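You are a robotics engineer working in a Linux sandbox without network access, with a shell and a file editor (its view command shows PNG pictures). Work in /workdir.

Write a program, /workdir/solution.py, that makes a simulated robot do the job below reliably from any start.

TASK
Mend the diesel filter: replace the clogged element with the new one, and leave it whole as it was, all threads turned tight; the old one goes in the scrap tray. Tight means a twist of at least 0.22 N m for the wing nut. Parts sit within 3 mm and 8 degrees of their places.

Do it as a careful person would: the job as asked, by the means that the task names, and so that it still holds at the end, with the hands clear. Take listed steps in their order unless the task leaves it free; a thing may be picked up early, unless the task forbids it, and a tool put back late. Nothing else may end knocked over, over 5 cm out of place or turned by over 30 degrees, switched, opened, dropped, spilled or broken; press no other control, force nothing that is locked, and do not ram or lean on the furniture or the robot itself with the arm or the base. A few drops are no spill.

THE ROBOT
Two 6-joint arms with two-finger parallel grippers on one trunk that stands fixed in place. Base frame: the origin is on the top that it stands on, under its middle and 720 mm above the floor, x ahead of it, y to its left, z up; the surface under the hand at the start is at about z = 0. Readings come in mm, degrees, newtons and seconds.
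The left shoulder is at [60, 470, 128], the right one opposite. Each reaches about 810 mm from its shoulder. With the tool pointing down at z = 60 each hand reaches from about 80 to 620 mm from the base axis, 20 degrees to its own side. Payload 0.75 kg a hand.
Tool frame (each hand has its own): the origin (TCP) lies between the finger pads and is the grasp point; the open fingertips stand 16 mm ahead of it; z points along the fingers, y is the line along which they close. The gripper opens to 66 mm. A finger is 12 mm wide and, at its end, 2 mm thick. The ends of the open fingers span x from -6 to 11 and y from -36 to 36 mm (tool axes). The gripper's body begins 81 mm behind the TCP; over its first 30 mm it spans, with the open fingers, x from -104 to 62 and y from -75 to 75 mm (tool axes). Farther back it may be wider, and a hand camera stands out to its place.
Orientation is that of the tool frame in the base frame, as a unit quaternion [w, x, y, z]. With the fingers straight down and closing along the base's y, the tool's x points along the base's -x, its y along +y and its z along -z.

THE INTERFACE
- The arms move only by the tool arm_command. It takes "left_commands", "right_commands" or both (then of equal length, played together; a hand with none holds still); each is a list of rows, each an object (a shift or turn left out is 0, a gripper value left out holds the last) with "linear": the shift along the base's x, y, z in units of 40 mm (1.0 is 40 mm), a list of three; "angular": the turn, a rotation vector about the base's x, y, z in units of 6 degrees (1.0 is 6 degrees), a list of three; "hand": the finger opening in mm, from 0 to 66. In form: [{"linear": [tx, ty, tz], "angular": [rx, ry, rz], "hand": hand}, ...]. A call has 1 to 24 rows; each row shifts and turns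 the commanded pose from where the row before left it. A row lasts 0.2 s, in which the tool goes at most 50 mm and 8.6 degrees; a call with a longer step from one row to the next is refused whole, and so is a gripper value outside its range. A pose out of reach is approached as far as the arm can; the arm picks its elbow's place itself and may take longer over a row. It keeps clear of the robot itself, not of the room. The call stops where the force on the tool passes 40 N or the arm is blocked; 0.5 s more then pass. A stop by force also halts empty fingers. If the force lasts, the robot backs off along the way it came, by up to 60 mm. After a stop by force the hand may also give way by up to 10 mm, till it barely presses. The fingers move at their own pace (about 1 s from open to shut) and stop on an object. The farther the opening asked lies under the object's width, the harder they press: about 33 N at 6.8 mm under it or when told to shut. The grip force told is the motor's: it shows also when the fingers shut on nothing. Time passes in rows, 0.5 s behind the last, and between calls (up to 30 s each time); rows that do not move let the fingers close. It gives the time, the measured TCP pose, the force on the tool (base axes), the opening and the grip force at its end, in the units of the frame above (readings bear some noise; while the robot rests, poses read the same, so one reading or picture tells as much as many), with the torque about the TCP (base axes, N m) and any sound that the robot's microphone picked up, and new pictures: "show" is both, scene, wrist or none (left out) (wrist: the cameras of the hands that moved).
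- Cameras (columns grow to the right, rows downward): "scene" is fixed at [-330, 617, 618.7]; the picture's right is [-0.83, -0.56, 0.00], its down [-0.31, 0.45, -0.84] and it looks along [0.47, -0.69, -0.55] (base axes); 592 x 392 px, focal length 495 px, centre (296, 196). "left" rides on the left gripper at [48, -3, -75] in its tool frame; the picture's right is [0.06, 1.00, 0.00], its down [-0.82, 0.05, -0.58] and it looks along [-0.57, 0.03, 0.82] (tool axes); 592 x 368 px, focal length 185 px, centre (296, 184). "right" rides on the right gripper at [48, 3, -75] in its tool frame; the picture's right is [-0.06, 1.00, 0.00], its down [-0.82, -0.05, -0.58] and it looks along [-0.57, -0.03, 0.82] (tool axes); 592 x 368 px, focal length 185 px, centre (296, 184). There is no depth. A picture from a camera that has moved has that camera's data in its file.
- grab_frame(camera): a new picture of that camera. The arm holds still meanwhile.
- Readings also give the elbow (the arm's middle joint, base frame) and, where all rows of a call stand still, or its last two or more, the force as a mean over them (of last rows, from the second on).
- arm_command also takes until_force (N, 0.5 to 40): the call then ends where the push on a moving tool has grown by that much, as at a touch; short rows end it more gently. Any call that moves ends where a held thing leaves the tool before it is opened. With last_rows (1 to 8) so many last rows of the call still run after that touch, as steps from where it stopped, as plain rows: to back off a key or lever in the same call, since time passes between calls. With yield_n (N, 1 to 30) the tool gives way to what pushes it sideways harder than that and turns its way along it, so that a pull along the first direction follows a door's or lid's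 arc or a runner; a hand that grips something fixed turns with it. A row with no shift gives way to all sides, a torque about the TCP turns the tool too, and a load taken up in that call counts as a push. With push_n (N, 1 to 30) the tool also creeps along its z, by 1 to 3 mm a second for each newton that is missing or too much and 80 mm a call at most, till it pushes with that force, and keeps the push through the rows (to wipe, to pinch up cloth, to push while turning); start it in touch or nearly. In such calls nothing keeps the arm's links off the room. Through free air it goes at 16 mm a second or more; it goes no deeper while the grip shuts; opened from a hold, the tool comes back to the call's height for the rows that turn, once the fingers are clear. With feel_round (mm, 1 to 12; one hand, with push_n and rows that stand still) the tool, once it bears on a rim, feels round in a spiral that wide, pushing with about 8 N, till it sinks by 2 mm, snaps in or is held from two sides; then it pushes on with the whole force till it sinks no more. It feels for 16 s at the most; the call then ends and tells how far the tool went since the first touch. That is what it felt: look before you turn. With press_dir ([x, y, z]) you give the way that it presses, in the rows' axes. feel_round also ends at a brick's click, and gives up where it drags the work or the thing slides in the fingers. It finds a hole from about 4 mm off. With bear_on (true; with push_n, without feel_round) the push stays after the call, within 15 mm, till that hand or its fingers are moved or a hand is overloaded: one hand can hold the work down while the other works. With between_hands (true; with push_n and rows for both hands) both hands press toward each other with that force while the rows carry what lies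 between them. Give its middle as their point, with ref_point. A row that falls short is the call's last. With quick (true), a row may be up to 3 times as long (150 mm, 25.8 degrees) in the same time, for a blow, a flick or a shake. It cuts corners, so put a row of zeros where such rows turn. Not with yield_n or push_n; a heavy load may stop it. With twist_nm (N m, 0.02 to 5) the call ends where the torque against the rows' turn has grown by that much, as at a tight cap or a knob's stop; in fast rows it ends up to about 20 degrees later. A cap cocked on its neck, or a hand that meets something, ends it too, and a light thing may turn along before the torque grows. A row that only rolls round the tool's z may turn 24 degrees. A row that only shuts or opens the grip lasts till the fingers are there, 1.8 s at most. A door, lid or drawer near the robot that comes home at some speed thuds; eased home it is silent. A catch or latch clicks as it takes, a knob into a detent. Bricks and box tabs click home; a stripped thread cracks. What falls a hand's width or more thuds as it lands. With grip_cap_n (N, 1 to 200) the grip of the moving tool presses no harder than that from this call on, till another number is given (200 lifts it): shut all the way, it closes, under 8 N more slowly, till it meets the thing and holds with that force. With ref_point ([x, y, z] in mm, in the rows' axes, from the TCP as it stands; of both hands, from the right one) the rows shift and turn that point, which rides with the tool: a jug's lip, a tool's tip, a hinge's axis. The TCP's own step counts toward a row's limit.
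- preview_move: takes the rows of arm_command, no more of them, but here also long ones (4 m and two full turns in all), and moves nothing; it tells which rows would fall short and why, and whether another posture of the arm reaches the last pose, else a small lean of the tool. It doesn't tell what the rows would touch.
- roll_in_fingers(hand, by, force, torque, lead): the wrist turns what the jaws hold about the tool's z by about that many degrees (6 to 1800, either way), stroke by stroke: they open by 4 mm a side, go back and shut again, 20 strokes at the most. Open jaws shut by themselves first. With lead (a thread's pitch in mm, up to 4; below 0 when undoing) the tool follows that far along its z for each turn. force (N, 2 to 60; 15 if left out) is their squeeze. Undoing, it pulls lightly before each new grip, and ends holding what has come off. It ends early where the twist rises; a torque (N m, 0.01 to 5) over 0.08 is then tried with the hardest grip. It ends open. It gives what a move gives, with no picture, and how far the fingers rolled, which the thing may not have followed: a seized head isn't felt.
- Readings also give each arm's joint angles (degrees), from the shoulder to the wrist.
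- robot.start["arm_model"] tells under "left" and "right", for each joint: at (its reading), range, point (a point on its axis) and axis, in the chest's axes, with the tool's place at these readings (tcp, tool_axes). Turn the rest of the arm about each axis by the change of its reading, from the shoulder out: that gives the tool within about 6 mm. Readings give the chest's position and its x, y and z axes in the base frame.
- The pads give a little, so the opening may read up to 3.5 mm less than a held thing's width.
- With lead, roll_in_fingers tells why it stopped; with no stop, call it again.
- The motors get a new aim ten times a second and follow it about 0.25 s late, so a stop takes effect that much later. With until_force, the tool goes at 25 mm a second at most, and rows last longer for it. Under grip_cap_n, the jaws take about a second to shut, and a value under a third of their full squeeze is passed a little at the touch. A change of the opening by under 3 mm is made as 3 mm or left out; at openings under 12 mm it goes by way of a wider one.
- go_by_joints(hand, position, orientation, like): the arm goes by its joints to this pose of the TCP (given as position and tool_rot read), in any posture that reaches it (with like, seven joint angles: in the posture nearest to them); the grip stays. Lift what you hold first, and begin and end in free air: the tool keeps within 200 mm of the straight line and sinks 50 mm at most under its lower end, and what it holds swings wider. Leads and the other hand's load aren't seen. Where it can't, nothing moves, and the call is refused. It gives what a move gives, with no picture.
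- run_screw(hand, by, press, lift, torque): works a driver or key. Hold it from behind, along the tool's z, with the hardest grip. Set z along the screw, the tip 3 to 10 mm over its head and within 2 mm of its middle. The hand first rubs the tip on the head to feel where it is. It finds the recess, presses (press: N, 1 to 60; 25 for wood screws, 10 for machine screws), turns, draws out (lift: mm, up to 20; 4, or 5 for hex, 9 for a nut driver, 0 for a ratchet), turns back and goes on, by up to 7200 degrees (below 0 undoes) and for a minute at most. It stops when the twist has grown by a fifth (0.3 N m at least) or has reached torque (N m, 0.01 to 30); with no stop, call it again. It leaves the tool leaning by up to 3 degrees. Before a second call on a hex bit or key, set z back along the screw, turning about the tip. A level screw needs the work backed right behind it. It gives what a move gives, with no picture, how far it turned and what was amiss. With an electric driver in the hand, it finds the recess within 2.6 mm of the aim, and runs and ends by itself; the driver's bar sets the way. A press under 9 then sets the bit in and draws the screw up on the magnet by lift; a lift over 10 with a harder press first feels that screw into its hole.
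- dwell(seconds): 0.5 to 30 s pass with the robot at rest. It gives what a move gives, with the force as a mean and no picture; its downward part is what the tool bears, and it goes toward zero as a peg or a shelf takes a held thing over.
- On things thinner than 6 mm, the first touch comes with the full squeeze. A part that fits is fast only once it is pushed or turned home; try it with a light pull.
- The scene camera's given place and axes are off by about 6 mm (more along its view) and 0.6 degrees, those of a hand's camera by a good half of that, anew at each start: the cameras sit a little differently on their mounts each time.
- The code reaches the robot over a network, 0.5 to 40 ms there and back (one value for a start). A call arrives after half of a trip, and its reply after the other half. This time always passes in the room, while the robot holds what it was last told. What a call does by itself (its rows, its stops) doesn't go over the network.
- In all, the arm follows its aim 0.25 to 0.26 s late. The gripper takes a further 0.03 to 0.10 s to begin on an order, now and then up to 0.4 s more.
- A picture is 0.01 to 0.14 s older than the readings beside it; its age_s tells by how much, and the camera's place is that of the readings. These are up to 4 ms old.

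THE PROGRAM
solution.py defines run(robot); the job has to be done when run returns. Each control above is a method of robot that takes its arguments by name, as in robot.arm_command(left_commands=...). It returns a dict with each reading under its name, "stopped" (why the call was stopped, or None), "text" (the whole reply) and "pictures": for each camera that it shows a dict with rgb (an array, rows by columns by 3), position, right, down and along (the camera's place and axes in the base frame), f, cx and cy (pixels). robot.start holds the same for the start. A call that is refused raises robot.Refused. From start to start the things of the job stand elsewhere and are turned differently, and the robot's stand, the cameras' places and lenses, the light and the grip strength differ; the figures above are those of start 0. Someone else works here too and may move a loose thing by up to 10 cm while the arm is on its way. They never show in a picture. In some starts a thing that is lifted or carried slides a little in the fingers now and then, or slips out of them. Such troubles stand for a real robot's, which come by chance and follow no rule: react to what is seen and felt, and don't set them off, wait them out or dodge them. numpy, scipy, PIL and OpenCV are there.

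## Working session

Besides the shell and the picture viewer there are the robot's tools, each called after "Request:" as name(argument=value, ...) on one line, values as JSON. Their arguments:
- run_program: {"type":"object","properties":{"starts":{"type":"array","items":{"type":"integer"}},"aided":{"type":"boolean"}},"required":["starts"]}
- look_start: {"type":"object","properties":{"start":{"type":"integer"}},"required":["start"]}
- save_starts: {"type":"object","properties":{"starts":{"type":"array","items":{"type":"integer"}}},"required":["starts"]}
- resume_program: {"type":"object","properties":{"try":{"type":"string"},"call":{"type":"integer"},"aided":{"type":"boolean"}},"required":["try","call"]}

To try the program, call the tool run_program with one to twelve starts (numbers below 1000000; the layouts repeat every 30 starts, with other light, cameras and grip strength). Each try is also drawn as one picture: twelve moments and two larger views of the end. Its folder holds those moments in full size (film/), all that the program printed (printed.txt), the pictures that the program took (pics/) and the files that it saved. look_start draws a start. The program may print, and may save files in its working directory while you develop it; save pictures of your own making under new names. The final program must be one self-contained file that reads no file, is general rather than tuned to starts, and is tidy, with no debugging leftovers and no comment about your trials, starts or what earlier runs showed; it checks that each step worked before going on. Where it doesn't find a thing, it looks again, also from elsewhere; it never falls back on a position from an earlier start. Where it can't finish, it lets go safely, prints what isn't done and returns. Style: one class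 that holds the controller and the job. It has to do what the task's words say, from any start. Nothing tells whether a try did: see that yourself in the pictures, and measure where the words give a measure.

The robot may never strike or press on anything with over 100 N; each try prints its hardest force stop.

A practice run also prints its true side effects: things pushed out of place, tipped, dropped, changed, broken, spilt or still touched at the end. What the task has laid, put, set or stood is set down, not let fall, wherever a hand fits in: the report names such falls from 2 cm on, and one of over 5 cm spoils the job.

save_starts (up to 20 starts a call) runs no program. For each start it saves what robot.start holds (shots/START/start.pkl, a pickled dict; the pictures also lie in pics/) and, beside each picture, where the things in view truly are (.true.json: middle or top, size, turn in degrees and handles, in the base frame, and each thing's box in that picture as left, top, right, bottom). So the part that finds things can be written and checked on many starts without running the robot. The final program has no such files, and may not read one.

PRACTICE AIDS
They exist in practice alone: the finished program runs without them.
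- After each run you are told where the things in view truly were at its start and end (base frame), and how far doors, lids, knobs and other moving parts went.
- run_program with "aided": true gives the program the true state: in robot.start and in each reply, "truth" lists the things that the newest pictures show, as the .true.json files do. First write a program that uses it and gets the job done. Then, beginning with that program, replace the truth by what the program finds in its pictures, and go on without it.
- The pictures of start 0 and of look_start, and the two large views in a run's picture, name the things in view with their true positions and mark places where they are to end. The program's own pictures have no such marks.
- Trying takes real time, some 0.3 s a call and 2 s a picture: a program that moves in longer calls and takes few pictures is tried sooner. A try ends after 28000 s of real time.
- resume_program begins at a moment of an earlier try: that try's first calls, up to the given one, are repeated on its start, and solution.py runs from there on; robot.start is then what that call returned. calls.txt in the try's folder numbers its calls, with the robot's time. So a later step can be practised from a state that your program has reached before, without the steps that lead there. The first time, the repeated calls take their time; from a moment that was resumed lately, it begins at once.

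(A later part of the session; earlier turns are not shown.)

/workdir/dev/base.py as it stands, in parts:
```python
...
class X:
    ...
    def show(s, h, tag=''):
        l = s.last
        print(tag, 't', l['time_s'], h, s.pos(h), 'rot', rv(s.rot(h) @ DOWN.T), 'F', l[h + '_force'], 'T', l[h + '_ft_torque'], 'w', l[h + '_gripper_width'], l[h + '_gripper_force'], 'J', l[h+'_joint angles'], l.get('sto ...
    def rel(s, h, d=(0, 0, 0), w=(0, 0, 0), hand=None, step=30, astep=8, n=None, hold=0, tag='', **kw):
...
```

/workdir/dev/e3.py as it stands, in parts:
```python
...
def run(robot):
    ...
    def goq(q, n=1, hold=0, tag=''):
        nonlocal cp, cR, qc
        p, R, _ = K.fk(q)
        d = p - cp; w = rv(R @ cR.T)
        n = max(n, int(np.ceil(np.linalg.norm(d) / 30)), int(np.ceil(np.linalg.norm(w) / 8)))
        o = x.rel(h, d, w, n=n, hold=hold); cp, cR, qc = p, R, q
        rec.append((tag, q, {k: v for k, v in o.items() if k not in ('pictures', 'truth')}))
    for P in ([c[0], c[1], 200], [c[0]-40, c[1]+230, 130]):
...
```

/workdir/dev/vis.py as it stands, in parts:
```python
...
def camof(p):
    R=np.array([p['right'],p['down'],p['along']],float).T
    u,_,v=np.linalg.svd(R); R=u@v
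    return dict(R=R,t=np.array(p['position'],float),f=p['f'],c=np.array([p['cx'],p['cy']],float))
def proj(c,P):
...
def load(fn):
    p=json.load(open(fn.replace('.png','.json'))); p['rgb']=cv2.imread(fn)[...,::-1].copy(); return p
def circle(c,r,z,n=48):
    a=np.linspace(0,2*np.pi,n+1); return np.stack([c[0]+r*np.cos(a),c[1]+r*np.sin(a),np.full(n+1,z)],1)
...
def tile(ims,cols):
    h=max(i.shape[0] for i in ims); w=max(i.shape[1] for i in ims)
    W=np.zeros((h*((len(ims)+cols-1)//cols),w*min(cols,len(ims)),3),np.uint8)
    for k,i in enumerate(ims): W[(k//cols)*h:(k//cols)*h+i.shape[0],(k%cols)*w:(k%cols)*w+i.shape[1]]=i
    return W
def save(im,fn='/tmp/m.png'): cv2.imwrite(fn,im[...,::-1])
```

```bash
mkdir -p /workdir/src; cd /workdir; cat > src/00_head.py <<'EOF'
"""Mend the diesel filter: strip it, scrap the clogged element, fit the new one and close it again.

Lengths are in mm and angles in degrees. Poses are true ones in the base frame: the readings are
corrected by joint offsets and camera mounts that are measured from pictures of the table top.
"""
from types import SimpleNamespace as Record

import cv2
import numpy as np
from scipy.optimize import least_squares
from scipy.spatial.transform import Rotation

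DOWN = np.diag([-1.0, 1.0, -1.0])
UP = np.array([0.0, 0.0, 1.0])
SIDE = {'left': 1.0, 'right': -1.0}


def turn(axis, degrees):
    return Rotation.from_euler(axis, degrees, degrees=True).as_matrix()


def from_vector(degrees):
    return Rotation.from_rotvec(np.radians(degrees)).as_matrix()


def to_vector(matrix):
    return np.degrees(Rotation.from_matrix(matrix).as_rotvec())


def nearest_rotation(matrix):
    u, _, v = np.linalg.svd(np.asarray(matrix, float))
    return u @ v


def wrap(degrees, period=360.0):
    return (degrees + period / 2) % period - period / 2


def skew(v):
    out = np.zeros(v.shape[:-1] + (3, 3))
    out[..., 2, 1], out[..., 0, 2], out[..., 1, 0] = v[..., 0], v[..., 1], v[..., 2]
    return out - np.swapaxes(out, -1, -2)


class Trouble(Exception):
    """A step could not be done."""


class FilterJob:
EOF
cat > src/10_kin.py <<'EOF'
    # ------------------------------------------------------------------ kinematics

    def arm_model(self, hand):
        """Joint axes of an arm, with its still unknown joint offsets and camera mount error."""
        model = self.robot.start['arm_model'][hand]
        chest = np.array(self.robot.start['chest position'], float)
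        used = [j for j, axis in enumerate(model['axis']) if np.any(axis)]
        axes = np.array(model['axis'], float)[used]
        return Record(used=used, axes=axes / np.linalg.norm(axes, axis=1, keepdims=True),
                      points=np.array(model['point'], float)[used] + chest,
                      at=np.array(model['at'], float)[used], limits=np.array(model['range'], float)[used],
                      tcp=np.array(model['tcp'], float) + chest,
                      rot=nearest_rotation(np.array(model['tool_axes']).T), errors=np.zeros(12))

    def forward(self, hand, joints):
        """Tool position, tool axes and Jacobian (mm and degrees per degree) at these joint angles."""
        arm = self.arms[hand]
        rot, shift, points, axes = np.eye(3), np.zeros(3), [], []
        steps = from_vector(arm.axes * (joints - arm.at)[:, None])
        for axis, point, step in zip(arm.axes, arm.points, steps):
            points.append(rot @ point + shift)
            axes.append(rot @ axis)
            shift = shift + rot @ (point - step @ point)
            rot = rot @ step
        tcp, axes = rot @ arm.tcp + shift, np.array(axes)
        return tcp, rot @ arm.rot, np.vstack([np.radians(np.cross(axes, tcp - np.array(points))).T, axes.T])

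    def inverse(self, hand, position, rot, joints):
        """Joint angles near the given ones that reach a pose, or None."""
        joints = np.array(joints, float)
        for _ in range(60):
            tcp, axes, jacobian = self.forward(hand, joints)
            miss = np.r_[position - tcp, to_vector(rot @ axes.T)]
            if np.abs(miss).max() < 1e-3:
                return joints
            step = np.linalg.solve(jacobian.T @ jacobian + 1e-4 * np.eye(6), jacobian.T @ miss)
            joints += step / max(1.0, np.abs(step).max() / 12)
            joints[2] = max(joints[2], self.arms[hand].limits[2, 0])
        return None

    def read_pose(self, hand, reply):
        w, x, y, z = reply[hand + '_tool_rot']
        return np.array(reply[hand + '_position'], float), Rotation.from_quat([x, y, z, w]).as_matrix()

    def read_joints(self, hand, reply):
        return np.array(reply[hand + '_joint angles'], float)[self.arms[hand].used]

    def to_true(self, hand, joints, position, rot):
        """Where a frame that rides on the tool truly is, given where it is read."""
        read, read_rot, _ = self.forward(hand, joints)
        true, true_rot, _ = self.forward(hand, joints + self.arms[hand].errors[:6])
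        change = true_rot @ read_rot.T
        return true + change @ (position - read), change @ rot

    def pose(self, hand):
        """True pose of the tool at the last reading."""
        return self.to_true(hand, self.read_joints(hand, self.now), *self.read_pose(hand, self.now))

EOF
cat > src/30_calib.py <<'EOF'
    # ------------------------------------------------------------------ pictures and calibration

    def make_view(self, hand, reply):
        picture = reply['pictures'][hand]
        view = Record(hand=hand, rgb=np.asarray(picture['rgb'], np.uint8), f=float(picture['f']),
                      centre=np.array([picture['cx'], picture['cy']], float) - 0.5,
                      read_position=np.array(picture['position'], float),
                      read_rot=nearest_rotation(np.array([picture[k] for k in ('right', 'down', 'along')]).T),
                      joints=self.read_joints(hand, reply), read_tool=self.read_pose(hand, reply),
                      width=float(reply[hand + '_gripper_width']), features=None)
        self.place_view(view)
        return view

    def place_view(self, view):
        """Give a view its true camera and tool poses by the present calibration."""
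        errors = self.arms[view.hand].errors
        position, rot = self.to_true(view.hand, view.joints, view.read_position, view.read_rot)
        view.position, view.rot = position + rot @ errors[6:9], rot @ from_vector(errors[9:])
        view.tcp, view.tool_rot = self.to_true(view.hand, view.joints, *view.read_tool)

    @staticmethod
    def project(view, points):
        local = (np.asarray(points, float) - view.position) @ view.rot
        return view.f * local[..., :2] / np.maximum(local[..., 2:], 1e-3) + view.centre

    @staticmethod
    def rays(view, pixels):
        flat = (np.asarray(pixels, float) - view.centre) / view.f
        return np.concatenate([flat, np.ones(flat.shape[:-1] + (1,))], -1) @ view.rot.T

    def on_level(self, view, pixels, z):
        rays = self.rays(view, pixels)
        return view.position + rays * ((z - view.position[2]) / rays[..., 2:])

    @staticmethod
    def plan_to_picture(view, corner, scale, z):
        """Homography from a plan (columns along x, rows along y, at height z) to the picture."""
        lens = np.array([[view.f, 0, view.centre[0]], [0, view.f, view.centre[1]], [0, 0, 1]])
        origin = np.array([corner[0], corner[1], z]) - view.position
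        return lens @ view.rot.T @ np.column_stack([[scale, 0, 0], [0, scale, 0], origin])

    def plan(self, view, image, corner, scale, size, z):
        """An image of the view redrawn as seen from straight above, at height z."""
        return cv2.warpPerspective(image, self.plan_to_picture(view, corner, scale, z), tuple(size),
                                   flags=cv2.INTER_LINEAR | cv2.WARP_INVERSE_MAP)

    def clear_of_fingers(self, view):
        """Mask of the picture that the hand's own fingers do not cover."""
        height, width = view.rgb.shape[:2]
        mask = np.full((height, width), 255, np.uint8)
        mask[:2], mask[:, :2], mask[:, -2:] = 0, 0, 0
        for side in (-1, 1):
            tip = view.centre[0] + side * (1.85 * view.width / 2 - 12)
            edge = view.centre[0] + side * width / 2
            outline = [(tip, 130), (tip + side * 120, 156), (edge, 156), (edge, height), (tip + side * 40, height),
                       (tip, 190)]
            cv2.fillPoly(mask, [np.array(outline, np.int32)], 0)
        mask[height - 50:] = 0
        return mask

    def table_features(self, view):
        """Marks of the table's pattern: their pixels and their descriptors, taken from a plan view."""
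        scale, size = 1.25, (520, 520)
        corner = self.on_level(view, view.centre - [0, 80], 0)[:2] - scale * np.array(size) / 2
        grey = cv2.cvtColor(view.rgb, cv2.COLOR_RGB2GRAY)
        to_picture = self.plan_to_picture(view, corner, scale, 0)
        flat = cv2.warpPerspective(grey, to_picture, size, flags=cv2.INTER_CUBIC | cv2.WARP_INVERSE_MAP)
        mask = cv2.erode(self.plan(view, self.clear_of_fingers(view), corner, scale, size, 0), np.ones((7, 7)))
        marks, descriptors = cv2.SIFT_create(1500, contrastThreshold=0.008).detectAndCompute(flat, mask)
        if len(marks) < 20:
            return None
        spots = np.array([mark.pt for mark in marks])
        return Record(xy=spots * scale + corner, pixels=cv2.perspectiveTransform(spots[None], to_picture)[0],
                      descriptors=descriptors)

    def match_views(self, a, b):
        """Pixel pairs of table marks that both views show."""
        first, second = a.features, b.features
        found = cv2.BFMatcher().knnMatch(first.descriptors, second.descriptors, k=2)
        pairs = np.array([(m.queryIdx, m.trainIdx) for m, other in found if m.distance < 0.75 * other.distance])
        if len(pairs) >= 15:
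            pairs = pairs[np.linalg.norm(first.xy[pairs[:, 0]] - second.xy[pairs[:, 1]], axis=1) < 110]
        if len(pairs) < 15:
            return None
        _, good = cv2.findHomography(first.xy[pairs[:, 0]], second.xy[pairs[:, 1]], cv2.RANSAC, 1.5)
        pairs = pairs[good[:, 0] > 0]
        return (a, b, first.pixels[pairs[:, 0]], second.pixels[pairs[:, 1]]) if len(pairs) >= 15 else None

    def add_to_survey(self, view):
        view.features = self.table_features(view)
        if view.features is not None:
            self.matches += [m for m in (self.match_views(other, view) for other in self.survey) if m]
            self.survey.append(view)

    def view_jacobian(self, view):
        """How the camera's position and axes (mm, radians) follow its arm's twelve errors."""
        tcp, _, jacobian = self.forward(view.hand, view.joints + self.arms[view.hand].errors[:6])
        out = np.zeros((6, 12))
        out[3:, :6] = np.radians(jacobian[3:])
        out[:3, :6] = jacobian[:3] + np.cross(out[3:, :6].T, view.position - tcp).T
        out[:3, 6:9], out[3:, 9:] = view.rot, np.radians(view.rot)
        return out

    def transfer(self, a, b, pixels_a, pixels_b):
        """Miss in view b of table points seen in view a, and its Jacobian by both camera poses."""
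        ground = self.on_level(a, pixels_a, 0)
        from_a, from_b = ground - a.position, ground - b.position
        local = from_b @ b.rot
        lens = np.zeros((len(local), 2, 3))
        lens[:, 0, 0] = lens[:, 1, 1] = b.f / local[:, 2]
        lens[:, :, 2] = -b.f * local[:, :2] / local[:, 2:] ** 2
        lens = lens @ b.rot.T
        slide = lens @ (np.eye(3) - (from_a / from_a[:, 2:])[:, :, None] * UP)
        jacobian = np.concatenate([slide, -slide @ skew(from_a), -lens, lens @ skew(from_b)], 2)
        return self.project(b, ground) - pixels_b, jacobian

    def calibrate(self):
        """Fit both arms' joint offsets and camera mounts so that all views agree on a flat table."""
        hands = list(self.arms)
        index = {id(view): i for i, view in enumerate(self.survey)}
        count = len(self.survey)
        spread = np.r_[np.tile([0.7, 0.7, 0.7, 3, 3, 3, 3, 3, 4, 0.4, 0.4, 0.4], 2),
                       np.tile([0.15] * 3 + [0.0004] * 3, count)]
        state = np.r_[self.arms[hands[0]].errors, self.arms[hands[1]].errors, np.zeros(6 * count)]
        for round_ in range(24):
            chain = np.zeros((6 * count, len(state)))
            chain[:, 24:] = np.eye(6 * count)
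            for i, view in enumerate(self.survey):
                self.place_view(view)
                own = state[24 + 6 * i:30 + 6 * i]
                view.position, view.rot = view.position + own[:3], from_vector(np.degrees(own[3:])) @ view.rot
                first = 12 * hands.index(view.hand)
                chain[6 * i:6 * i + 6, first:first + 12] = self.view_jacobian(view)
            normal, slope, misses = np.zeros((6 * count, 6 * count)), np.zeros(6 * count), []
            for a, b, pixels_a, pixels_b in self.matches:
                miss, jacobian = self.transfer(a, b, pixels_a, pixels_b)
                size = np.linalg.norm(miss, axis=1)
                weight = 1 / (1 + (size / max(0.4, 30 * 0.7 ** round_)) ** 2) / 0.5
                rows = (jacobian * weight[:, None, None]).reshape(-1, 12)
                slots = np.r_[6 * index[id(a)] + np.arange(6), 6 * index[id(b)] + np.arange(6)]
                normal[np.ix_(slots, slots)] += rows.T @ rows
                slope[slots] += rows.T @ (miss * weight[:, None]).ravel()
                misses.append(size)
            state -= np.linalg.solve(chain.T @ normal @ chain + np.diag(spread ** -2),
                                     chain.T @ slope + state * spread ** -2)
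            for i, hand in enumerate(hands):
                self.arms[hand].errors = state[12 * i:12 * i + 12].copy()
        for view in self.survey:
            self.place_view(view)
        return float(np.median(np.concatenate(misses)))

EOF
cat > dev/off.py <<'EOF'
import sys,glob,pickle,time; sys.path.insert(0,'/workdir/dev')
from vis import tile,save,circle
def source(parts=None):
    fs=sorted(glob.glob('/workdir/src/[0-9]*.py'))
    return ''.join(open(f).read() for f in fs)
exec(compile(source(),'src','exec'))
np.set_printoptions(precision=2, suppress=True, linewidth=170)
def offline(start):
    j=FilterJob.__new__(FilterJob); j.robot=Record(start=start); j.now=start
    j.arms={h:j.arm_model(h) for h in SIDE}; j.survey=[]; j.matches=[]
    return j
def overlay(j,v,lines,s=2,crop=None,col=(255,0,255),pts=None):
    im=cv2.resize(v.rgb,None,fx=s,fy=s,interpolation=cv2.INTER_CUBIC)
    for L in lines:
        u=(j.project(v,L)+0.5)*s-0.5
        if np.abs(u).max()<1e5: cv2.polylines(im,[np.round(u*16).astype(np.int32)],False,col,1,cv2.LINE_AA,4)
    if pts is not None:
        for p in pts: cv2.circle(im,tuple(np.round(((np.array(p)+.5)*s-.5)*16).astype(int)),16,(0,255,255),-1,cv2.LINE_AA,4)
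    if crop is not None:
        c,r=crop; u=((j.project(v,c)+.5)*s).astype(int); r=int(r*s)
        im=cv2.copyMakeBorder(im,r,r,r,r,cv2.BORDER_CONSTANT); u=np.clip(u,0,[im.shape[1]-2*r,im.shape[0]-2*r]); im=im[u[1]:u[1]+2*r,u[0]:u[0]+2*r]
    return im
EOF
cat > /tmp/t.py <<'EOF'
exec(open('/workdir/dev/off.py').read())
for run in ('004_start0','004_start6','004_start10'):
    log=pickle.load(open(f'/workdir/runs/{run}/log.pkl','rb'))
    L=[(t,o) for t,o in log if t in SIDE]
    ref=None
    for sub in ([0,2,7,11,16,20,23,25,27,29,31,33,35,37,38],[0,3,16,20,23,29,35,38],[1,9,15,19,25,27,34,37],[0,16,20,27,36]):
        j=offline(log[0][1]); t=time.time()
        for k in sub+[s+39 for s in sub]: j.add_to_survey(j.make_view(*L[k]))
        t1=time.time(); m=j.calibrate()
        print(run,len(sub),len(j.matches),'med %.2f'%m,'%.1f %.1f s'%(t1-t,time.time()-t1))
        out=[]
        for h,k in (('left',3),('right',42)):
            v=j.make_view(*L[k]); 
            if ref is None or len(ref)<2: 
                ref=ref or {}; c=np.array(log[0][1]['truth'][0]['centre']); ref[h]=j.project(v,[c[0],c[1],145])
            p=j.on_level(v,ref[h],145)
            print('   ',j.arms[h].errors,'stud',p,'in tool',(p-v.tcp)@v.tool_rot)
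        if len(sub)>10: pickle.dump({h:j.arms[h].errors for h in SIDE},open(f'/workdir/runs/{run}/err.pkl','wb'))
EOF
python3 /tmp/t.py
```

```text
004_start0 15 414 med 0.22 8.5 1.5 s
    [-0.33 -0.4   0.12  0.35 -1.26  1.7  -2.15  1.25  0.9   0.04 -0.08 -0.06] stud [153.  61. 145.] in tool [ 1.12  3.53 46.61]
    [ 0.23 -0.28 -0.28  0.39 -2.06  0.87 -1.9   1.09 -1.15  0.54 -0.07  0.23] stud [153.  61. 145.] in tool [-1.6  -8.24 52.4 ]
004_start0 8 113 med 0.23 2.1 0.5 s
    [-0.36 -0.46  0.18  0.33 -1.28  1.68 -2.2   1.3   0.97  0.04 -0.09 -0.05] stud [153.39  61.2  145.  ] in tool [ 1.01  3.48 46.7 ]
    [ 0.2  -0.18 -0.38  0.41 -2.02  0.94 -2.09  1.11 -1.31  0.49 -0.    0.15] stud [153.21  61.05 145.  ] in tool [-1.57 -8.32 52.04]
004_start0 8 119 med 0.23 2.5 0.6 s
    [-0.24 -0.53  0.19  0.32 -1.24  1.82 -2.18  0.86  1.38  0.04 -0.1  -0.07] stud [152.34  61.23 145.  ] in tool [ 1.2   3.44 47.13]
    [ 0.29 -0.19 -0.3   0.37 -2.08  1.03 -2.22  1.19 -1.63  0.51  0.05  0.15] stud [152.36  61.1  145.  ] in tool [-1.37 -8.32 51.67]
004_start0 5 44 med 0.21 1.4 0.4 s
    [-0.31 -0.48  0.01  0.44 -1.06  1.68 -2.25  0.52  1.68 -0.   -0.09 -0.06] stud [152.39  61.05 145.  ] in tool [ 1.13  3.4  47.75]
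    [ 0.23 -0.13 -0.59  0.54 -1.82  1.09 -2.34  0.63 -0.95  0.45  0.04  0.12] stud [152.24  60.77 145.  ] in tool [-1.5  -8.49 52.61]
004_start6 15 409 med 0.29 10.9 3.7 s
    [-0.22  0.18 -0.14  2.19  0.99 -3.21 -2.74  0.66  7.43  0.01 -0.08  0.08] stud [152. -21. 145.] in tool [-9.3  -3.61 43.57]
    [-0.07  0.5   0.07 -1.62  3.48 -0.05 -2.29  1.12 -3.65 -0.04 -0.03  0.08] stud [152. -21. 145.] in tool [ 3.16 16.99 38.94]
004_start6 8 114 med 0.28 3.5 0.6 s
    [-0.17  0.18 -0.2   2.19  1.04 -3.18 -2.78  0.43  7.71  0.02 -0.06  0.06] stud [151.46 -21.09 145.  ] in tool [-9.21 -3.61 43.86]
    [-0.01  0.43  0.2  -1.62  3.39  0.03 -2.31  1.22 -3.72 -0.01 -0.01  0.05] stud [151.5  -21.09 145.  ] in tool [ 3.22 16.99 38.77]
004_start6 8 116 med 0.28 4.9 0.7 s
    [-0.24  0.15 -0.09  2.2   0.97 -3.25 -2.61  0.55  7.26  0.01 -0.11  0.05] stud [152.02 -20.81 145.  ] in tool [-9.17 -3.56 43.61]
    [-0.11  0.48  0.07 -1.57  3.48 -0.04 -2.17  0.96 -3.89 -0.09 -0.02  0.05] stud [152.02 -20.92 145.  ] in tool [ 3.26 17.15 38.99]
004_start6 5 40 med 0.27 1.6 0.2 s
    [-0.31  0.3  -0.26  2.13  0.96 -3.23 -2.96  1.02  7.43  0.07 -0.02  0.1 ] stud [153.16 -21.5  145.  ] in tool [-9.35 -3.69 43.13]
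    [-0.18  0.39  0.34 -1.71  3.25 -0.19 -1.99  1.37 -3.82 -0.02 -0.04  0.01] stud [153.03 -21.28 145.  ] in tool [ 3.25 17.16 38.32]
004_start10 15 413 med 0.23 10.4 2.2 s
    [ 0.89  0.03 -0.08 -2.07  0.02 -5.01 -3.48 -2.39  3.34  0.08 -0.23  0.01] stud [231. -34. 145.] in tool [ 0.56 -1.55 31.87]
    [-0.04 -0.41 -0.09 -0.1   0.81 -0.12  1.62  2.98 -0.06  0.42 -0.01  0.22] stud [231. -34. 145.] in tool [-1.18  3.65 47.39]
004_start10 8 114 med 0.23 3.6 1.1 s
    [ 0.88  0.04 -0.07 -2.06 -0.01 -5.02 -3.47 -2.44  3.31  0.06 -0.23  0.03] stud [231.02 -34.05 145.  ] in tool [ 0.63 -1.54 31.75]
    [-0.07 -0.32 -0.13 -0.05  0.81 -0.05  1.31  2.89 -0.6   0.31  0.05  0.16] stud [231.   -34.05 145.  ] in tool [-1.03  3.45 46.9 ]
004_start10 8 118 med 0.24 3.9 0.7 s
    [ 0.78  0.1  -0.2  -2.14 -0.03 -5.17 -3.67 -2.15  3.36  0.12 -0.19  0.05] stud [232.56 -34.2  145.  ] in tool [ 0.4  -1.64 31.83]
    [-0.16 -0.45 -0.04 -0.17  0.68 -0.02  1.73  3.31  0.05  0.49  0.05  0.04] stud [232.6  -34.07 145.  ] in tool [-1.41  3.78 47.42]
004_start10 5 45 med 0.24 1.7 0.3 s
    [ 1.04  0.11 -0.09 -2.03 -0.   -5.07 -3.39 -2.18  2.94  0.05 -0.22  0.02] stud [229.47 -34.53 145.  ] in tool [ 0.66 -1.45 31.21]
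    [-0.03 -0.47 -0.11  0.13  0.99  0.29  1.13  1.86  0.14  0.21  0.12  0.11] stud [229.39 -34.53 145.  ] in tool [-0.83  3.41 48.01]
```

```bash
cd /workdir; cat > /tmp/t.py <<'EOF'
exec(open('/workdir/dev/off.py').read())
log=pickle.load(open('/workdir/runs/003_start0/log.pkl','rb'))
j=offline(log[0][1]); E=pickle.load(open('/workdir/runs/004_start0/err.pkl','rb'))
for h in SIDE: j.arms[h].errors=E[h]
V=[j.make_view(h,{**log[i-1][1],**o}) for i,(t,o) in enumerate(log) if i for h in o.get('pictures',{}) if h in SIDE]
print(len(V))
log=pickle.load(open('/workdir/runs/004_start0/log.pkl','rb'))
W=[j.make_view(t,o) for t,o in log if t in SIDE]
# triangulate nut hole roughly by silhouettes; draw in a vertical plane through the axis
c=np.array([152.6,61.3,0])
def vert(v,s=6,z0=-5,z1=170,w=50):
    d=c-v.position; d[2]=0; d/=np.linalg.norm(d); r=np.array([d[1],-d[0],0])
    a,z=np.meshgrid(np.arange(-w,w,1/s),np.arange(z1,z0,-1/s))
    u=j.project(v,c+a[...,None]*r+z[...,None]*UP).astype(np.float32)
    im=cv2.remap(v.rgb,u[...,0],u[...,1],cv2.INTER_CUBIC)
    for zz in range(0,z1,10):
        y=int((z1-zz)*s); cv2.line(im,(0,y),(30,y),(255,255,0)); cv2.putText(im,str(zz),(32,y+4),0,.4,(255,255,0))
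    for aa in range(-40,41,10): cv2.line(im,(int((aa+w)*s),0),(int((aa+w)*s),20),(255,255,0))
    print(v.position)
    return im
save(tile([vert(V[-1]),vert(V[-2]),vert(W[32])],3))
EOF
python3 /tmp/t.py
```

```text
8
[ 150.68 -115.25  189.75]
[ 171.91 -185.58  279.84]
[108.12 168.05 201.5 ]
```

View /tmp/m.png

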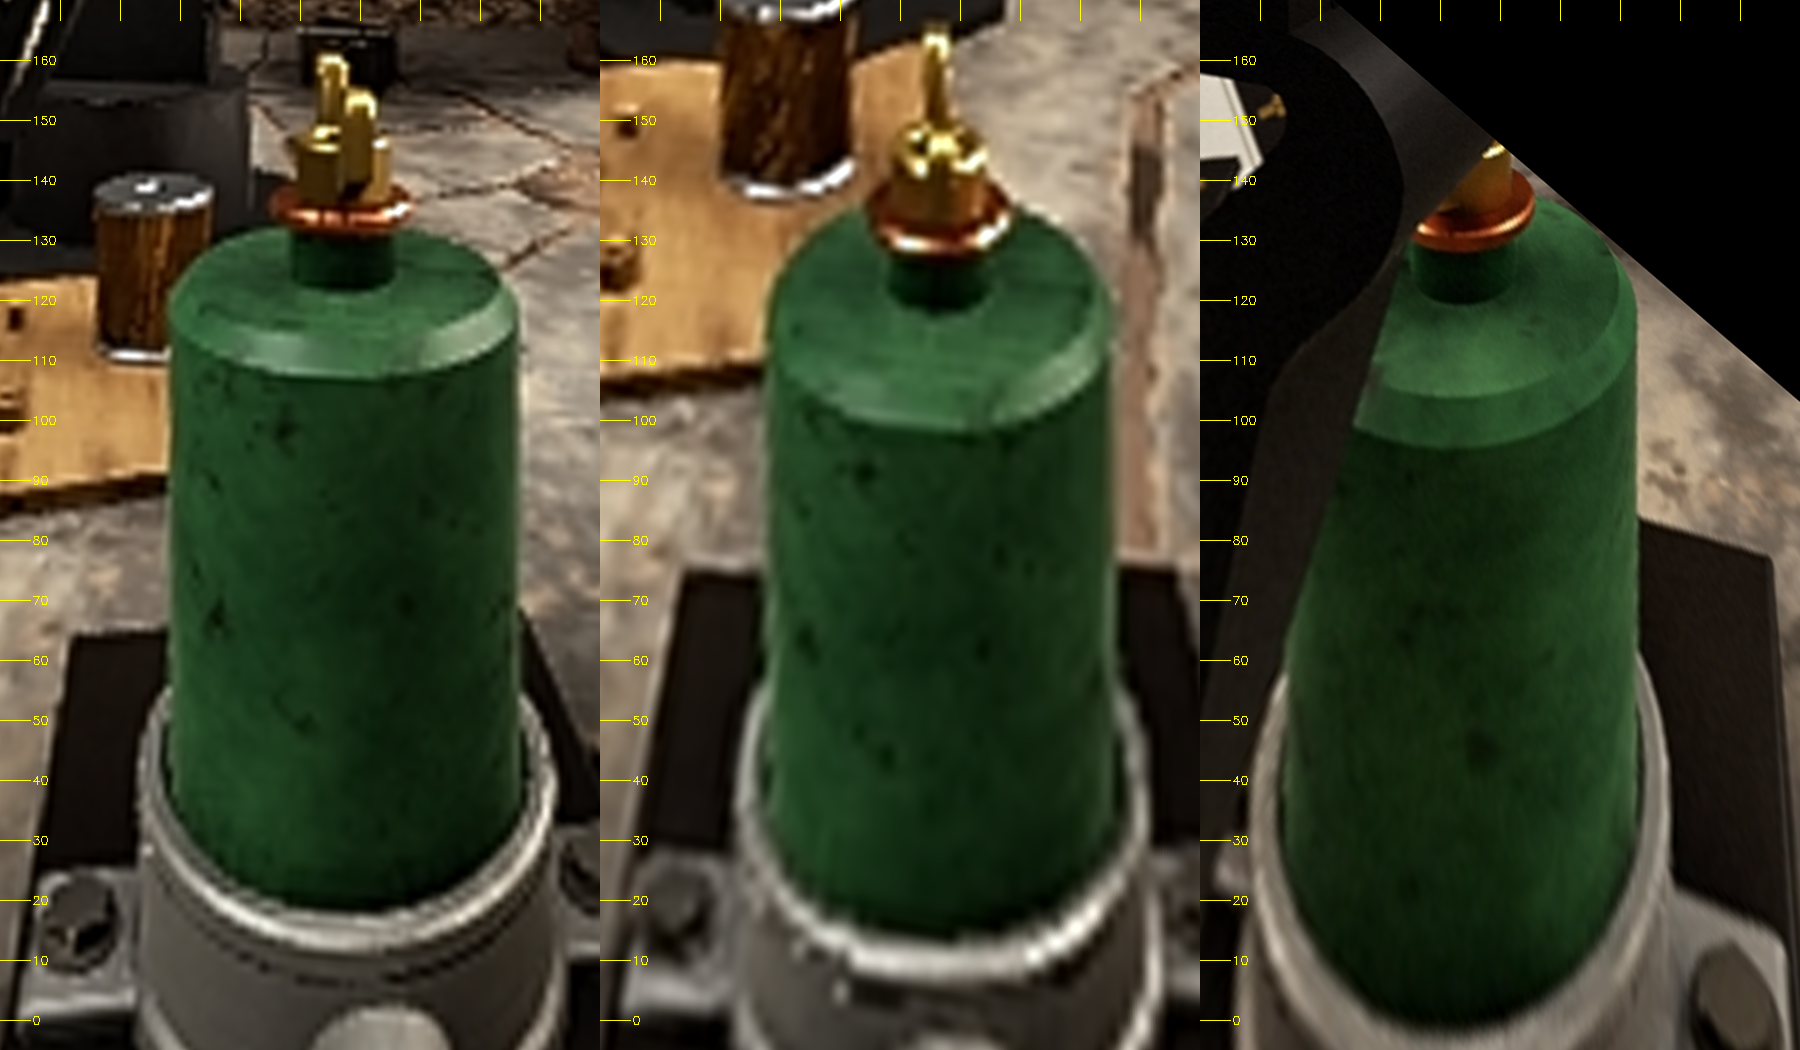

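```bash
cd /workdir; cat > src/20_motion.py <<'EOF'
    # ------------------------------------------------------------------ motion

    PLAY = np.array([0.16, 0.55, 0.35, 0.2, 0.15, 0.13])

    def fine_joints(self, hand):
        """Joint angles as read, sharpened by the finer reading of the tool's pose."""
        joints = self.read_joints(hand, self.now)
        position, rot = self.read_pose(hand, self.now)
        tcp, axes, jacobian = self.forward(hand, joints)
        miss = np.r_[position - tcp, to_vector(rot @ axes.T)]
        return joints + np.linalg.solve(jacobian.T @ jacobian + np.eye(6), jacobian.T @ miss)

    def command(self, hand, rows, **options):
        """Play rows on one arm, in as many calls as they need; ends at the first stop."""
        for first in range(0, len(rows), 24):
            extra = options if first + 24 >= len(rows) else {k: v for k, v in options.items() if k != 'show'}
            self.now = self.robot.arm_command(**{hand + '_commands': rows[first:first + 24]}, **extra)
            if self.now['stopped']:
                break
        return self.now['stopped']

    def follow(self, hand, path, rest=0, opening=None, lead=1.0, **options):
        """Take the arm through true joint angles, leading each joint by its friction."""
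        arm = self.arms[hand]
        start = joints = self.fine_joints(hand)
        play, way = arm.play.copy(), np.zeros(6)
        position, rot, _ = self.forward(hand, joints + play)
        rows = []
        for true in path:
            step = true - arm.errors[:6] - joints
            joints = joints + step
            way = np.where(np.abs(step) > 0.02, np.sign(step), way)
            pull = np.clip(np.abs(step) / 0.06, 0, 1) * lead
            play += pull * (np.sign(step) * self.PLAY - play) * (np.sign(step) * play < self.PLAY)
            after, after_rot, _ = self.forward(hand, joints + play)
            rows.append({'linear': list((after - position) / 40), 'angular': list(to_vector(after_rot @ rot.T) / 6)})
            position, rot = after, after_rot
        rows += [{'linear': [0, 0, 0]} for _ in range(rest)]
        if opening is not None:
            rows[0]['hand'] = float(opening)
        stopped = self.command(hand, rows, **options)
        reached = self.fine_joints(hand)
        slid = (reached - start) * way > 0.1
        arm.play = np.where(slid, way * self.PLAY, np.clip(joints + play - reached, -2 * self.PLAY, 2 * self.PLAY))
        if stopped:
            arm.play = np.zeros(6)
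        return stopped

    def line(self, hand, position, rot, step=30.0, angle=7.0):
        """True joint angles along the straight line from where the tool is to a pose."""
        start, start_rot = self.pose(hand)
        swing = to_vector(rot @ start_rot.T)
        count = int(np.ceil(max(np.linalg.norm(position - start) / step, np.linalg.norm(swing) / angle, 1e-6)))
        joints, path = self.fine_joints(hand) + self.arms[hand].errors[:6], []
        for part in np.arange(1, count + 1) / count:
            joints = self.inverse(hand, start + part * (position - start), from_vector(part * swing) @ start_rot, joints)
            if joints is None:
                raise Trouble('the %s hand cannot reach %s' % (hand, np.round(position)))
            path.append(joints)
        return path

    def move(self, hand, position, rot=None, step=30.0, **options):
        rot = self.pose(hand)[1] if rot is None else rot
        return self.follow(hand, self.line(hand, np.asarray(position, float), rot, step), **options)

    def look(self, hand):
        """A fresh view from a hand's camera, once the arm has come to rest."""
        self.command(hand, [{'linear': [0, 0, 0]}])
        picture = self.robot.grab_frame(camera=hand)
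        return self.make_view(hand, {**self.now, **picture})

EOF
sed -i 's/rot=nearest_rotation(np.array(model\[.tool_axes.\]).T), errors=np.zeros(12))/rot=nearest_rotation(np.array(model['"'"'tool_axes'"'"']).T),\n                      errors=np.zeros(12), play=np.zeros(6))/' src/10_kin.py
cat > src/05_init.py <<'EOF'
    """The controller of both arms and the job that it does."""

    def __init__(self, robot):
        self.robot, self.now = robot, robot.start
        self.arms = {hand: self.arm_model(hand) for hand in SIDE}
        self.survey, self.matches = [], []

EOF
cat > dev/mk.sh <<'EOF'
#!/bin/bash
# usage: mk.sh experiment.py
cd /workdir; cat src/[0-9]*.py > solution.py; echo >> solution.py; cat "$@" >> solution.py; python3 -m py_compile solution.py
EOF
chmod +x dev/mk.sh
cat > dev/e5.py <<'EOF'
def run(robot):
    np.set_printoptions(precision=1, suppress=True, linewidth=170)
    j = FilterJob(robot); f = open('out.txt', 'w'); h = 'left'
    j.move('right', [280, -300, 300])
    rng = np.random.default_rng(0)
    for C in ([170, 0, 200.], [221, -49, 180.], [100, 250, 130.]):
      j.move(h, [C[0], C[1], 200], DOWN)
      u = np.array(C) - [60, 470, 0]; u[2] = 0; u /= np.linalg.norm(u); B = np.array([u, [-u[1], u[0], 0], [0, 0, 1]])
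      for lead in (0, 1):
        for k in range(4):
            P = np.array(C) + rng.uniform(-1, 1, 3) * [15, 15, 3] + [0, 0, 10]
            E = []
            for it in range(6):
                j.move(h, P, DOWN, lead=lead); E.append(B @ (j.pose(h)[0] - P))
            for it in range(3):
                P = P - [0, 0, 6]
                j.move(h, P, DOWN, step=3, lead=lead); E.append(B @ (j.pose(h)[0] - P))
            print(lead, ' '.join('%4.1f %4.1f %4.1f |' % tuple(e) for e in E), file=f)
      print(file=f)
    f.close()
EOF
dev/mk.sh dev/e5.py
```

```text
(no output)
```

Request:
run_program(starts=[12], aided=true)

```text
start 12: the program crashed; ended at 66 s after 74 calls; force stops 0; side effects: none; picture: runs/008_start12/film.png
truly, at the start (base frame, mm): filter head middle [153.0, -33.0, 72.0], turned 112.0 degrees; filter cover middle [153.0, -33.0, 87.0], turned 112.0 degrees; copper washer middle [153.0, -33.0, 135.0], turned 112.0 degrees; wing nut middle [153.0, -33.0, 147.0], turned 112.0 degrees; scrap top [191.0, 182.0, 4.0], turned 66.0 degrees; scrap tray middle [191.0, 182.0, 18.0], turned 66.0 degrees; filter board middle [179.0, -266.0, 11.0], turned 95.0 degrees
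truly, at the end (base frame, mm): filter head middle [153.0, -33.0, 72.0], turned 112.0 degrees; new element middle [133.0, -282.0, 39.0], turned -57.0 degrees; filter cover middle [153.0, -33.0, 87.0], turned 112.0 degrees; scrap top [191.0, 182.0, 4.0], turned 66.0 degrees; scrap tray middle [191.0, 182.0, 18.0], turned 66.0 degrees; filter board middle [179.0, -266.0, 11.0], turned 95.0 degrees; leaflet middle [-175.0, -20.0, 133.0], turned 86.0 degrees
Traceback (most recent call last):
  File "solution.py", line 345, in run
    j.move(h, [C[0], C[1], 200], DOWN)
    ~~~~~~^^^^^^^^^^^^^^^^^^^^^^^^^^^^
  File "solution.py", line 179, in move
    return self.follow(hand, self.line(hand, np.asarray(position, float), rot, step), **options)
                             ~~~~~~~~~^^^^^^^^^^^^^^^^^^^^^^^^^^^^^^^^^^^^^^^^^^^^^^
  File "solution.py", line 173, in line
    raise Trouble('the %s hand cannot reach %s' % (hand, np.round(position)))
<run_path>.Trouble: the left hand cannot reach [221. -49. 200.]
```

```bash
cd /workdir; cat runs/008_start12/out.txt
```

```text
0  0.6 -0.5 -0.1 |  0.1 -0.9  0.9 |  0.7 -0.3  0.6 |  1.2 -0.3 -0.5 |  0.8  0.2 -6.2 | -0.0 -0.5 -2.6 |  1.9 -0.2  0.3 |  0.8 -0.2 -1.6 | -0.1  1.3  0.9 |
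0  2.8  2.5  1.7 | -2.2  1.0  0.1 | -1.7 -0.6 -0.1 | -1.7 -1.4  0.2 | -0.3 -1.1  0.8 |  0.1 -1.0  0.9 |  0.4 -0.7  3.3 | -0.5 -0.1 -0.4 |  1.1  0.7  1.5 |
0 -2.5  0.4  1.0 | -0.7  0.5  0.4 |  1.4  0.7  0.2 |  1.6  0.1 -1.9 |  0.1 -0.4 -5.2 | -1.5 -1.3 -2.8 |  2.5 -1.0  2.2 | -0.5 -0.6 -1.1 | -0.8  0.2 -1.0 |
0 -1.7  0.7  1.6 | -1.3  1.1  6.6 |  0.1  0.7  3.5 |  0.5  0.9 -0.3 |  0.4  0.3 -0.2 |  0.3 -0.7 -0.2 |  0.1 -0.7  0.5 | -0.1  0.5 -4.9 |  0.4  0.4 -3.4 |
1  0.5 -1.8 -2.0 |  1.0  1.5  2.7 |  0.7 -0.7 -2.8 |  0.0 -0.0 -4.1 |  0.6  0.5 -1.4 | -0.6 -0.3  1.2 |  1.1 -0.4  0.1 | -1.2  0.6  1.1 | -1.0 -0.4  2.1 |
1  1.3  0.9  3.0 | -0.1 -0.4  0.1 | -0.7 -0.9 -0.4 | -0.8  0.7  0.7 | -0.7 -0.7  0.9 |  0.5 -0.5  1.6 |  1.2  1.1  2.0 |  0.4 -0.3 -3.3 | -0.2  0.9 -1.9 |
1 -1.9 -0.3  0.1 |  0.8 -0.4  1.8 |  0.6 -0.3 -0.9 |  1.0  0.4 -3.7 | -0.1  0.5 -1.3 | -0.6  0.2  1.4 |  0.2  0.3  2.2 | -0.0 -0.8 -2.0 | -0.5  0.6  3.4 |
1 -1.9 -1.7  0.1 |  1.1  3.0  1.7 | -0.6 -0.8  1.7 | -0.8 -1.6  1.6 | -0.2  0.2 -1.3 |  0.1  0.8  5.6 |  0.8 -0.6 -2.7 |  1.1  0.8 -2.3 |  0.6  1.5 -2.2 |
```

```bash
cd /workdir; cat > src/40_fit.py <<'EOF'
    # ------------------------------------------------------------------ fitting outlines

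    @staticmethod
    def across(axis):
        """Two unit vectors square to an axis and to each other."""
        first = np.cross(axis, [0, 1, 0] if abs(axis[1]) < 0.9 else [1, 0, 0])
        first /= np.linalg.norm(first)
        return first, np.cross(axis, first)

    def ring(self, view, centre, radius, axis=UP, span=(0, 180), count=36):
        """Points of a circle and points just outside them; span counts from the side facing the camera."""
        near = view.position - centre
        near = near - axis * (near @ axis)
        near = near / np.linalg.norm(near)
        angles = np.radians(np.linspace(span[0], span[1], count + 1)[1::2])
        angles = np.r_[angles, -angles][:, None]
        outward = np.cos(angles) * near + np.sin(angles) * np.cross(axis, near)
        return centre + radius * outward, np.cross(axis, outward), outward

    def flanks(self, view, centre, radius, low, high, axis=UP, count=12):
        """Points of the two side outlines of a cylinder, from low to high along its axis."""
        near = view.position - centre
        near = near - axis * (near @ axis)
        angle = np.arccos(min(0.99, radius / np.linalg.norm(near))) * np.repeat([1, -1], count)[:, None]
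        near = near / np.linalg.norm(near)
        outward = np.cos(angle) * near + np.sin(angle) * np.cross(axis, near)
        points = centre + radius * outward + np.tile(np.linspace(low, high, count), 2)[:, None] * axis
        return points, np.tile(axis, (2 * count, 1)), outward

    @staticmethod
    def sample(image, pixels):
        pixels = np.asarray(pixels, np.float32)
        return cv2.remap(image, pixels[..., 0], pixels[..., 1], cv2.INTER_LINEAR, borderMode=cv2.BORDER_REPLICATE)

    def find_edges(self, view, image, contour, reach, mask):
        """For each contour point the nearest strong edge across it: pixel, normal and strength.

        A one-channel image has to fall from inside to outside; in a colour image any change counts.
        """
        points, along, outward = contour
        pixels = self.project(view, points)
        normals = (self.project(view, points + 0.1 * along) - pixels)[:, ::-1] * [1, -1]
        normals /= np.linalg.norm(normals, axis=1, keepdims=True) + 1e-12
        normals *= np.sign(np.sum(normals * (self.project(view, points + 0.1 * outward) - pixels), 1))[:, None]
        offsets = np.arange(-reach - 1, reach + 1.01, 0.25)
        lines = pixels[:, None] + offsets[:, None] * normals[:, None]
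        sideways = normals[:, None, ::-1] * [0.7, -0.7]
        values = sum(self.sample(image, lines + k * sideways) for k in (-1, 0, 1)) / 3
        fall = values[:, :-6] - values[:, 6:]
        fall = np.maximum(fall, 0) if fall.ndim == 2 else np.linalg.norm(fall, axis=2)
        offsets = offsets[3:-3]
        best = np.clip(np.argmax(fall * np.exp(-0.5 * (offsets / reach) ** 2), 1), 1, len(offsets) - 2)
        rows = np.arange(len(best))
        for _ in range(3):
            best = np.clip(best + np.sign(fall[rows, best + 1] - fall[rows, best - 1]).astype(int)
                           * (np.maximum(fall[rows, best + 1], fall[rows, best - 1]) > fall[rows, best]),
                           1, len(offsets) - 2)
        before, peak, after = fall[rows, best - 1], fall[rows, best], fall[rows, best + 1]
        shift = offsets[best] + 0.25 * np.clip(0.5 * (after - before) / (2 * peak - before - after + 1e-9), -1, 1)
        height, width = image.shape[:2]
        usable = (pixels > 2).all(1) & (pixels < [width - 3, height - 3]).all(1) & (peak >= np.maximum(before, after))
        if mask is not None:
            usable &= self.sample(mask, pixels[None])[0] > 200
        return pixels + shift[:, None] * normals, normals, peak * usable

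    def fit_outline(self, views, outline, guess, spread, reaches=(5, 3, 2), masked=True):
        """Fit the numbers of a model to edges in the views.

        outline(view, numbers) lists (image, contour) pairs. Gives the numbers and the share of the
        visible contour that lies on an edge.
        """
        guess, spread = np.array(guess, float), np.array(spread, float)
        numbers, share = guess.copy(), 0.0
        for reach in reaches:
            edges = [self.find_edges(view, image, contour, reach, self.clear_of_fingers(view) if masked else None)
                     for view in views for image, contour in outline(view, numbers)]
            targets, normals, strength = (np.concatenate(part) for part in zip(*edges))
            if np.count_nonzero(strength) < 8:
                return guess, 0.0
            weight = np.minimum(1, strength / np.percentile(strength[strength > 0], 60))

            def misses(trial):
                pixels = [self.project(view, contour[0]) for view in views for _, contour in outline(view, trial)]
                return np.sum((np.concatenate(pixels) - targets) * normals, 1)

            slopes = np.column_stack([(misses(numbers + 0.01 * step) - misses(numbers)) / 0.01
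                                      for step in np.diag(spread)])
            miss, step = misses(numbers), np.zeros(len(guess))
            for scale in np.geomspace(reach, max(0.5, reach / 5), 8):
                trust = (weight / (1 + ((miss + slopes @ step) / scale) ** 2) / 0.5) ** 2
                step = -np.linalg.solve(slopes.T * trust @ slopes + np.eye(len(guess)),
                                        slopes.T * trust @ miss + (numbers - guess) / spread)
            numbers = numbers + step * spread
            seen = strength > 0
            share = float(np.mean(np.abs(miss + slopes @ step)[seen] < 1))
            self.last_edges = targets[seen & (weight > 0.3)]
        return numbers, share

    def stack(self, views, image_of, corner, scale, size, z):
        """Mean of the views' images, each redrawn from above at height z, and how many show each spot."""
        total, count = 0, 0
        for view in views:
            seen = self.plan(view, self.clear_of_fingers(view), corner, scale, size, z) > 250
            flat = self.plan(view, image_of(view), corner, scale, size, z)
            total = total + flat * (seen if flat.ndim == 2 else seen[..., None])
            count = count + seen
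        return total / np.maximum(count if np.ndim(total) == 2 else count[..., None], 1), count

    # ------------------------------------------------------------------ colours

    def colour(self, view):
        """The view's picture with the camera's colour cast taken out and the table at about 1."""
        if not hasattr(view, 'colour'):
            view.colour = view.rgb.astype(np.float32) / self.white[view.hand].astype(np.float32)
        return view.colour

    def green(self, view):
        red, green, blue = cv2.split(self.colour(view))
        return (green - np.maximum(red, blue)) / (green + 0.15)

    def brass(self, view):
        red, green, blue = cv2.split(self.colour(view))
        return (np.minimum(red, green) - blue - np.maximum(0, green - red) * 2) / (green + 0.25)

    def copper(self, view):
        red, green, blue = cv2.split(self.colour(view))
        return (red - green) / (red + 0.25)

    def set_white(self, hand):
        """The table's colour in a hand's pictures."""
        pixels = np.concatenate([self.sample(view.rgb, view.features.pixels[None])[0]
                                 for view in self.survey if view.hand == hand]).astype(float)
        level = np.median(pixels.mean(1))
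        bright = pixels[(pixels.mean(1) > 0.7 * level) & (pixels.max(1) < 250)]
        self.white[hand] = level * np.median(bright / bright.mean(1, keepdims=True), 0)

EOF
cat > src/50_find.py <<'EOF'
    # ------------------------------------------------------------------ finding the things

    def cover_outline(self, view, top, axis=UP):
        """Outline of the cover whose neck ends at the point top."""
        return [(self.green(view), self.flanks(view, top, 29, -80, -16, axis)),
                (self.green(view), self.ring(view, top - 14 * axis, 29, axis, (85, 115), 8))]

    def find_filter(self):
        """The filter's axis, from the green cover in the survey's views."""
        corner, scale, size = np.array([40, -220]), 2.0, (180, 220)
        green, _ = self.stack(self.survey, lambda view: np.clip(self.green(view) * 5, 0, 1), corner, scale, size, 120)
        disc = cv2.circle(np.zeros((27, 27), np.float32), (13, 13), 13, 1, -1)
        score = cv2.filter2D(green.astype(np.float32), -1, disc / disc.sum())
        if score.max() < 0.5:
            return None
        spot = corner + scale * np.array(np.unravel_index(score.argmax(), score.shape)[::-1])
        return self.fit_outline(self.survey, lambda view, xy: self.cover_outline(view, np.r_[xy, 134]),
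                                spot, [10, 10], (8, 5, 3, 2))[0]

    def wing_direction(self, views, base):
        """Heading of the wings of the nut that stands upright with its foot at base."""
        headings = np.arange(0, 180.0, 1)
        along = np.stack([np.cos(np.radians(headings)), np.sin(np.radians(headings)), 0 * headings], 1)
        spots = np.array([(side * r, z) for side in (-1, 1) for r, z in ((13, 13), (16, 16), (19, 18), (20, 20))])
        points = base + along[:, None] * spots[:, :1] + UP * spots[:, 1:]
        score = sum(np.clip(self.sample(self.brass(view), self.project(view, points)), 0, 0.4).mean(1)
                    for view in views) / len(views)
        swing = np.sum(np.maximum(0, score - 0.7 * score.max()) * np.exp(2j * np.radians(headings)))
        return np.degrees(np.angle(swing)) / 2, score.max()

EOF
cat > src/60_job.py <<'EOF'
    # ------------------------------------------------------------------ the job

    def stand_by(self, hand):
        position, _ = self.pose(hand)
        if position[2] < 200:
            self.move(hand, [position[0], position[1], 200])
        self.move(hand, [240, SIDE[hand] * 300, 300], DOWN)

    def survey_table(self):
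        """Look over the table with both hands and calibrate them by the pictures."""
        for hand in SIDE:
            position, _ = self.pose(hand)
            self.move(hand, [position[0], position[1], max(position[2], 300)] if abs(position[1]) > 280 else position)
            self.move(hand, [240, SIDE[hand] * 300, 300], DOWN)
        for hand, side in SIDE.items():
            for x, y, z, yaw, pitch, roll in ((170, 160, 270, 0, 0, 0), (170, 70, 215, 65, 0, 0),
                                              (170, 70, 215, -65, 0, 0), (150, 50, 215, 0, 0, -14),
                                              (100, 240, 210, 0, 18, 0), (170, 250, 170, -20, 0, 8)):
                self.move(hand, [x, side * y, z], turn('x', side * roll) @ turn('z', side * yaw) @ turn('y', pitch) @ DOWN)
                self.add_to_survey(self.look(hand))
            self.stand_by(hand)
            self.set_white(hand)
        return self.calibrate()

EOF
sed -i 's/        self.survey, self.matches = \[\], \[\]/        self.survey, self.matches, self.white = [], [], {}/' src/05_init.py
sed -i 's/j.survey=\[\]; j.matches=\[\]/j.survey=[]; j.matches=[]; j.white={}/' dev/off.py
cat > dev/dbg.py <<'EOF'
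import pickle
np.set_printoptions(precision=2, suppress=True, linewidth=170)
LOG = open('out.txt', 'w')
def P(*a): print(*a, file=LOG, flush=True)
def st(j, h, tag=''):
    p, R = j.pose(h); n = j.now
    P(tag, 't', n['time_s'], p, 'z', R[:, 2], 'yaw %.1f' % np.degrees(np.arctan2(-R[1, 0], -R[0, 0])), 'F', n[h + '_force'], 'T', n[h + '_ft_torque'], 'w', n[h + '_gripper_width'], n[h + '_gripper_force'], n['stopped'] or '', [l for l in n['text'].split('\n') if 'sound' in l or 'heard' in l] or '')
def dump(j, name='state.pkl'):
    d = {k: v for k, v in j.__dict__.items() if k not in ('robot',)}
    d['start'] = {k: v for k, v in j.robot.start.items()}
    pickle.dump(d, open(name, 'wb'))
def restore(robot, path):
    j = FilterJob(robot); d = pickle.load(open(path, 'rb')); d.pop('start'); d.pop('now'); j.__dict__.update(d); return j
def truth(j, *names):
    o = j.robot.grab_frame(camera='scene')
    for t in o.get('truth', []):
        if not names or any(n in t['name'] for n in names): P('   truth', {k: v for k, v in t.items() if k != 'box'})
EOF
cat > dev/e6.py <<'EOF'
def run(robot):
    j = FilterJob(robot)
    P('calib', j.survey_table()); P(j.arms['left'].errors, j.arms['right'].errors, j.white)
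    c = j.find_filter(); P('filter', c); j.c = c
    h = 'left'; j.extra = []
    for yaw in (0, 70, -70):
        j.move(h, [c[0], c[1], 195], turn('z', yaw) @ DOWN); v = j.look(h); j.add_to_survey(v); j.extra.append(v)
    P('calib', j.calibrate()); P(j.arms['left'].errors, j.arms['right'].errors, j.white)
    j.c = j.find_filter(); P('filter', j.c)
    P(j.wing_direction(j.extra, np.r_[j.c, 137]))
    dump(j)
EOF
dev/mk.sh dev/dbg.py dev/e6.py
```

```text
(no output)
```

Request:
run_program(starts=[0], aided=true)

```text
start 0: the program ran to its end; ended at 63 s after 53 calls; force stops 0; side effects: none; picture: runs/009_start0/film.png
truly, at the start (base frame, mm): filter head middle [153.0, 61.0, 72.0], turned -85.0 degrees; new element middle [90.0, 302.0, 39.0], turned -43.0 degrees; filter cover middle [153.0, 61.0, 87.0], turned -85.0 degrees; copper washer middle [153.0, 61.0, 135.0], turned -85.0 degrees; wing nut middle [153.0, 61.0, 147.0], turned -85.0 degrees; leaflet middle [401.0, 20.0, 133.0], turned -95.0 degrees; scrap tray middle [108.0, -226.0, 18.0], turned -114.0 degrees; filter board middle [79.0, 291.0, 11.0], turned -77.0 degrees; thick short bolt middle [452.0, 469.0, 11.0], turned 67.0 degrees; thin short bolt middle [478.0, 505.0, 9.0], turned 105.0 degrees
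truly, at the end (base frame, mm): filter head middle [153.0, 61.0, 72.0], turned -85.0 degrees; new element middle [90.0, 302.0, 39.0], turned -43.0 degrees; filter cover middle [153.0, 61.0, 87.0], turned -85.0 degrees; copper washer middle [153.0, 61.0, 135.0], turned -85.0 degrees; wing nut middle [153.0, 61.0, 147.0], turned -85.0 degrees; scrap top [108.0, -226.0, 4.0], turned -114.0 degrees; leaflet middle [401.0, 20.0, 133.0], turned -95.0 degrees; filter board middle [79.0, 291.0, 11.0], turned -77.0 degrees; scrap tray middle [108.0, -226.0, 18.0], turned -114.0 degrees
```

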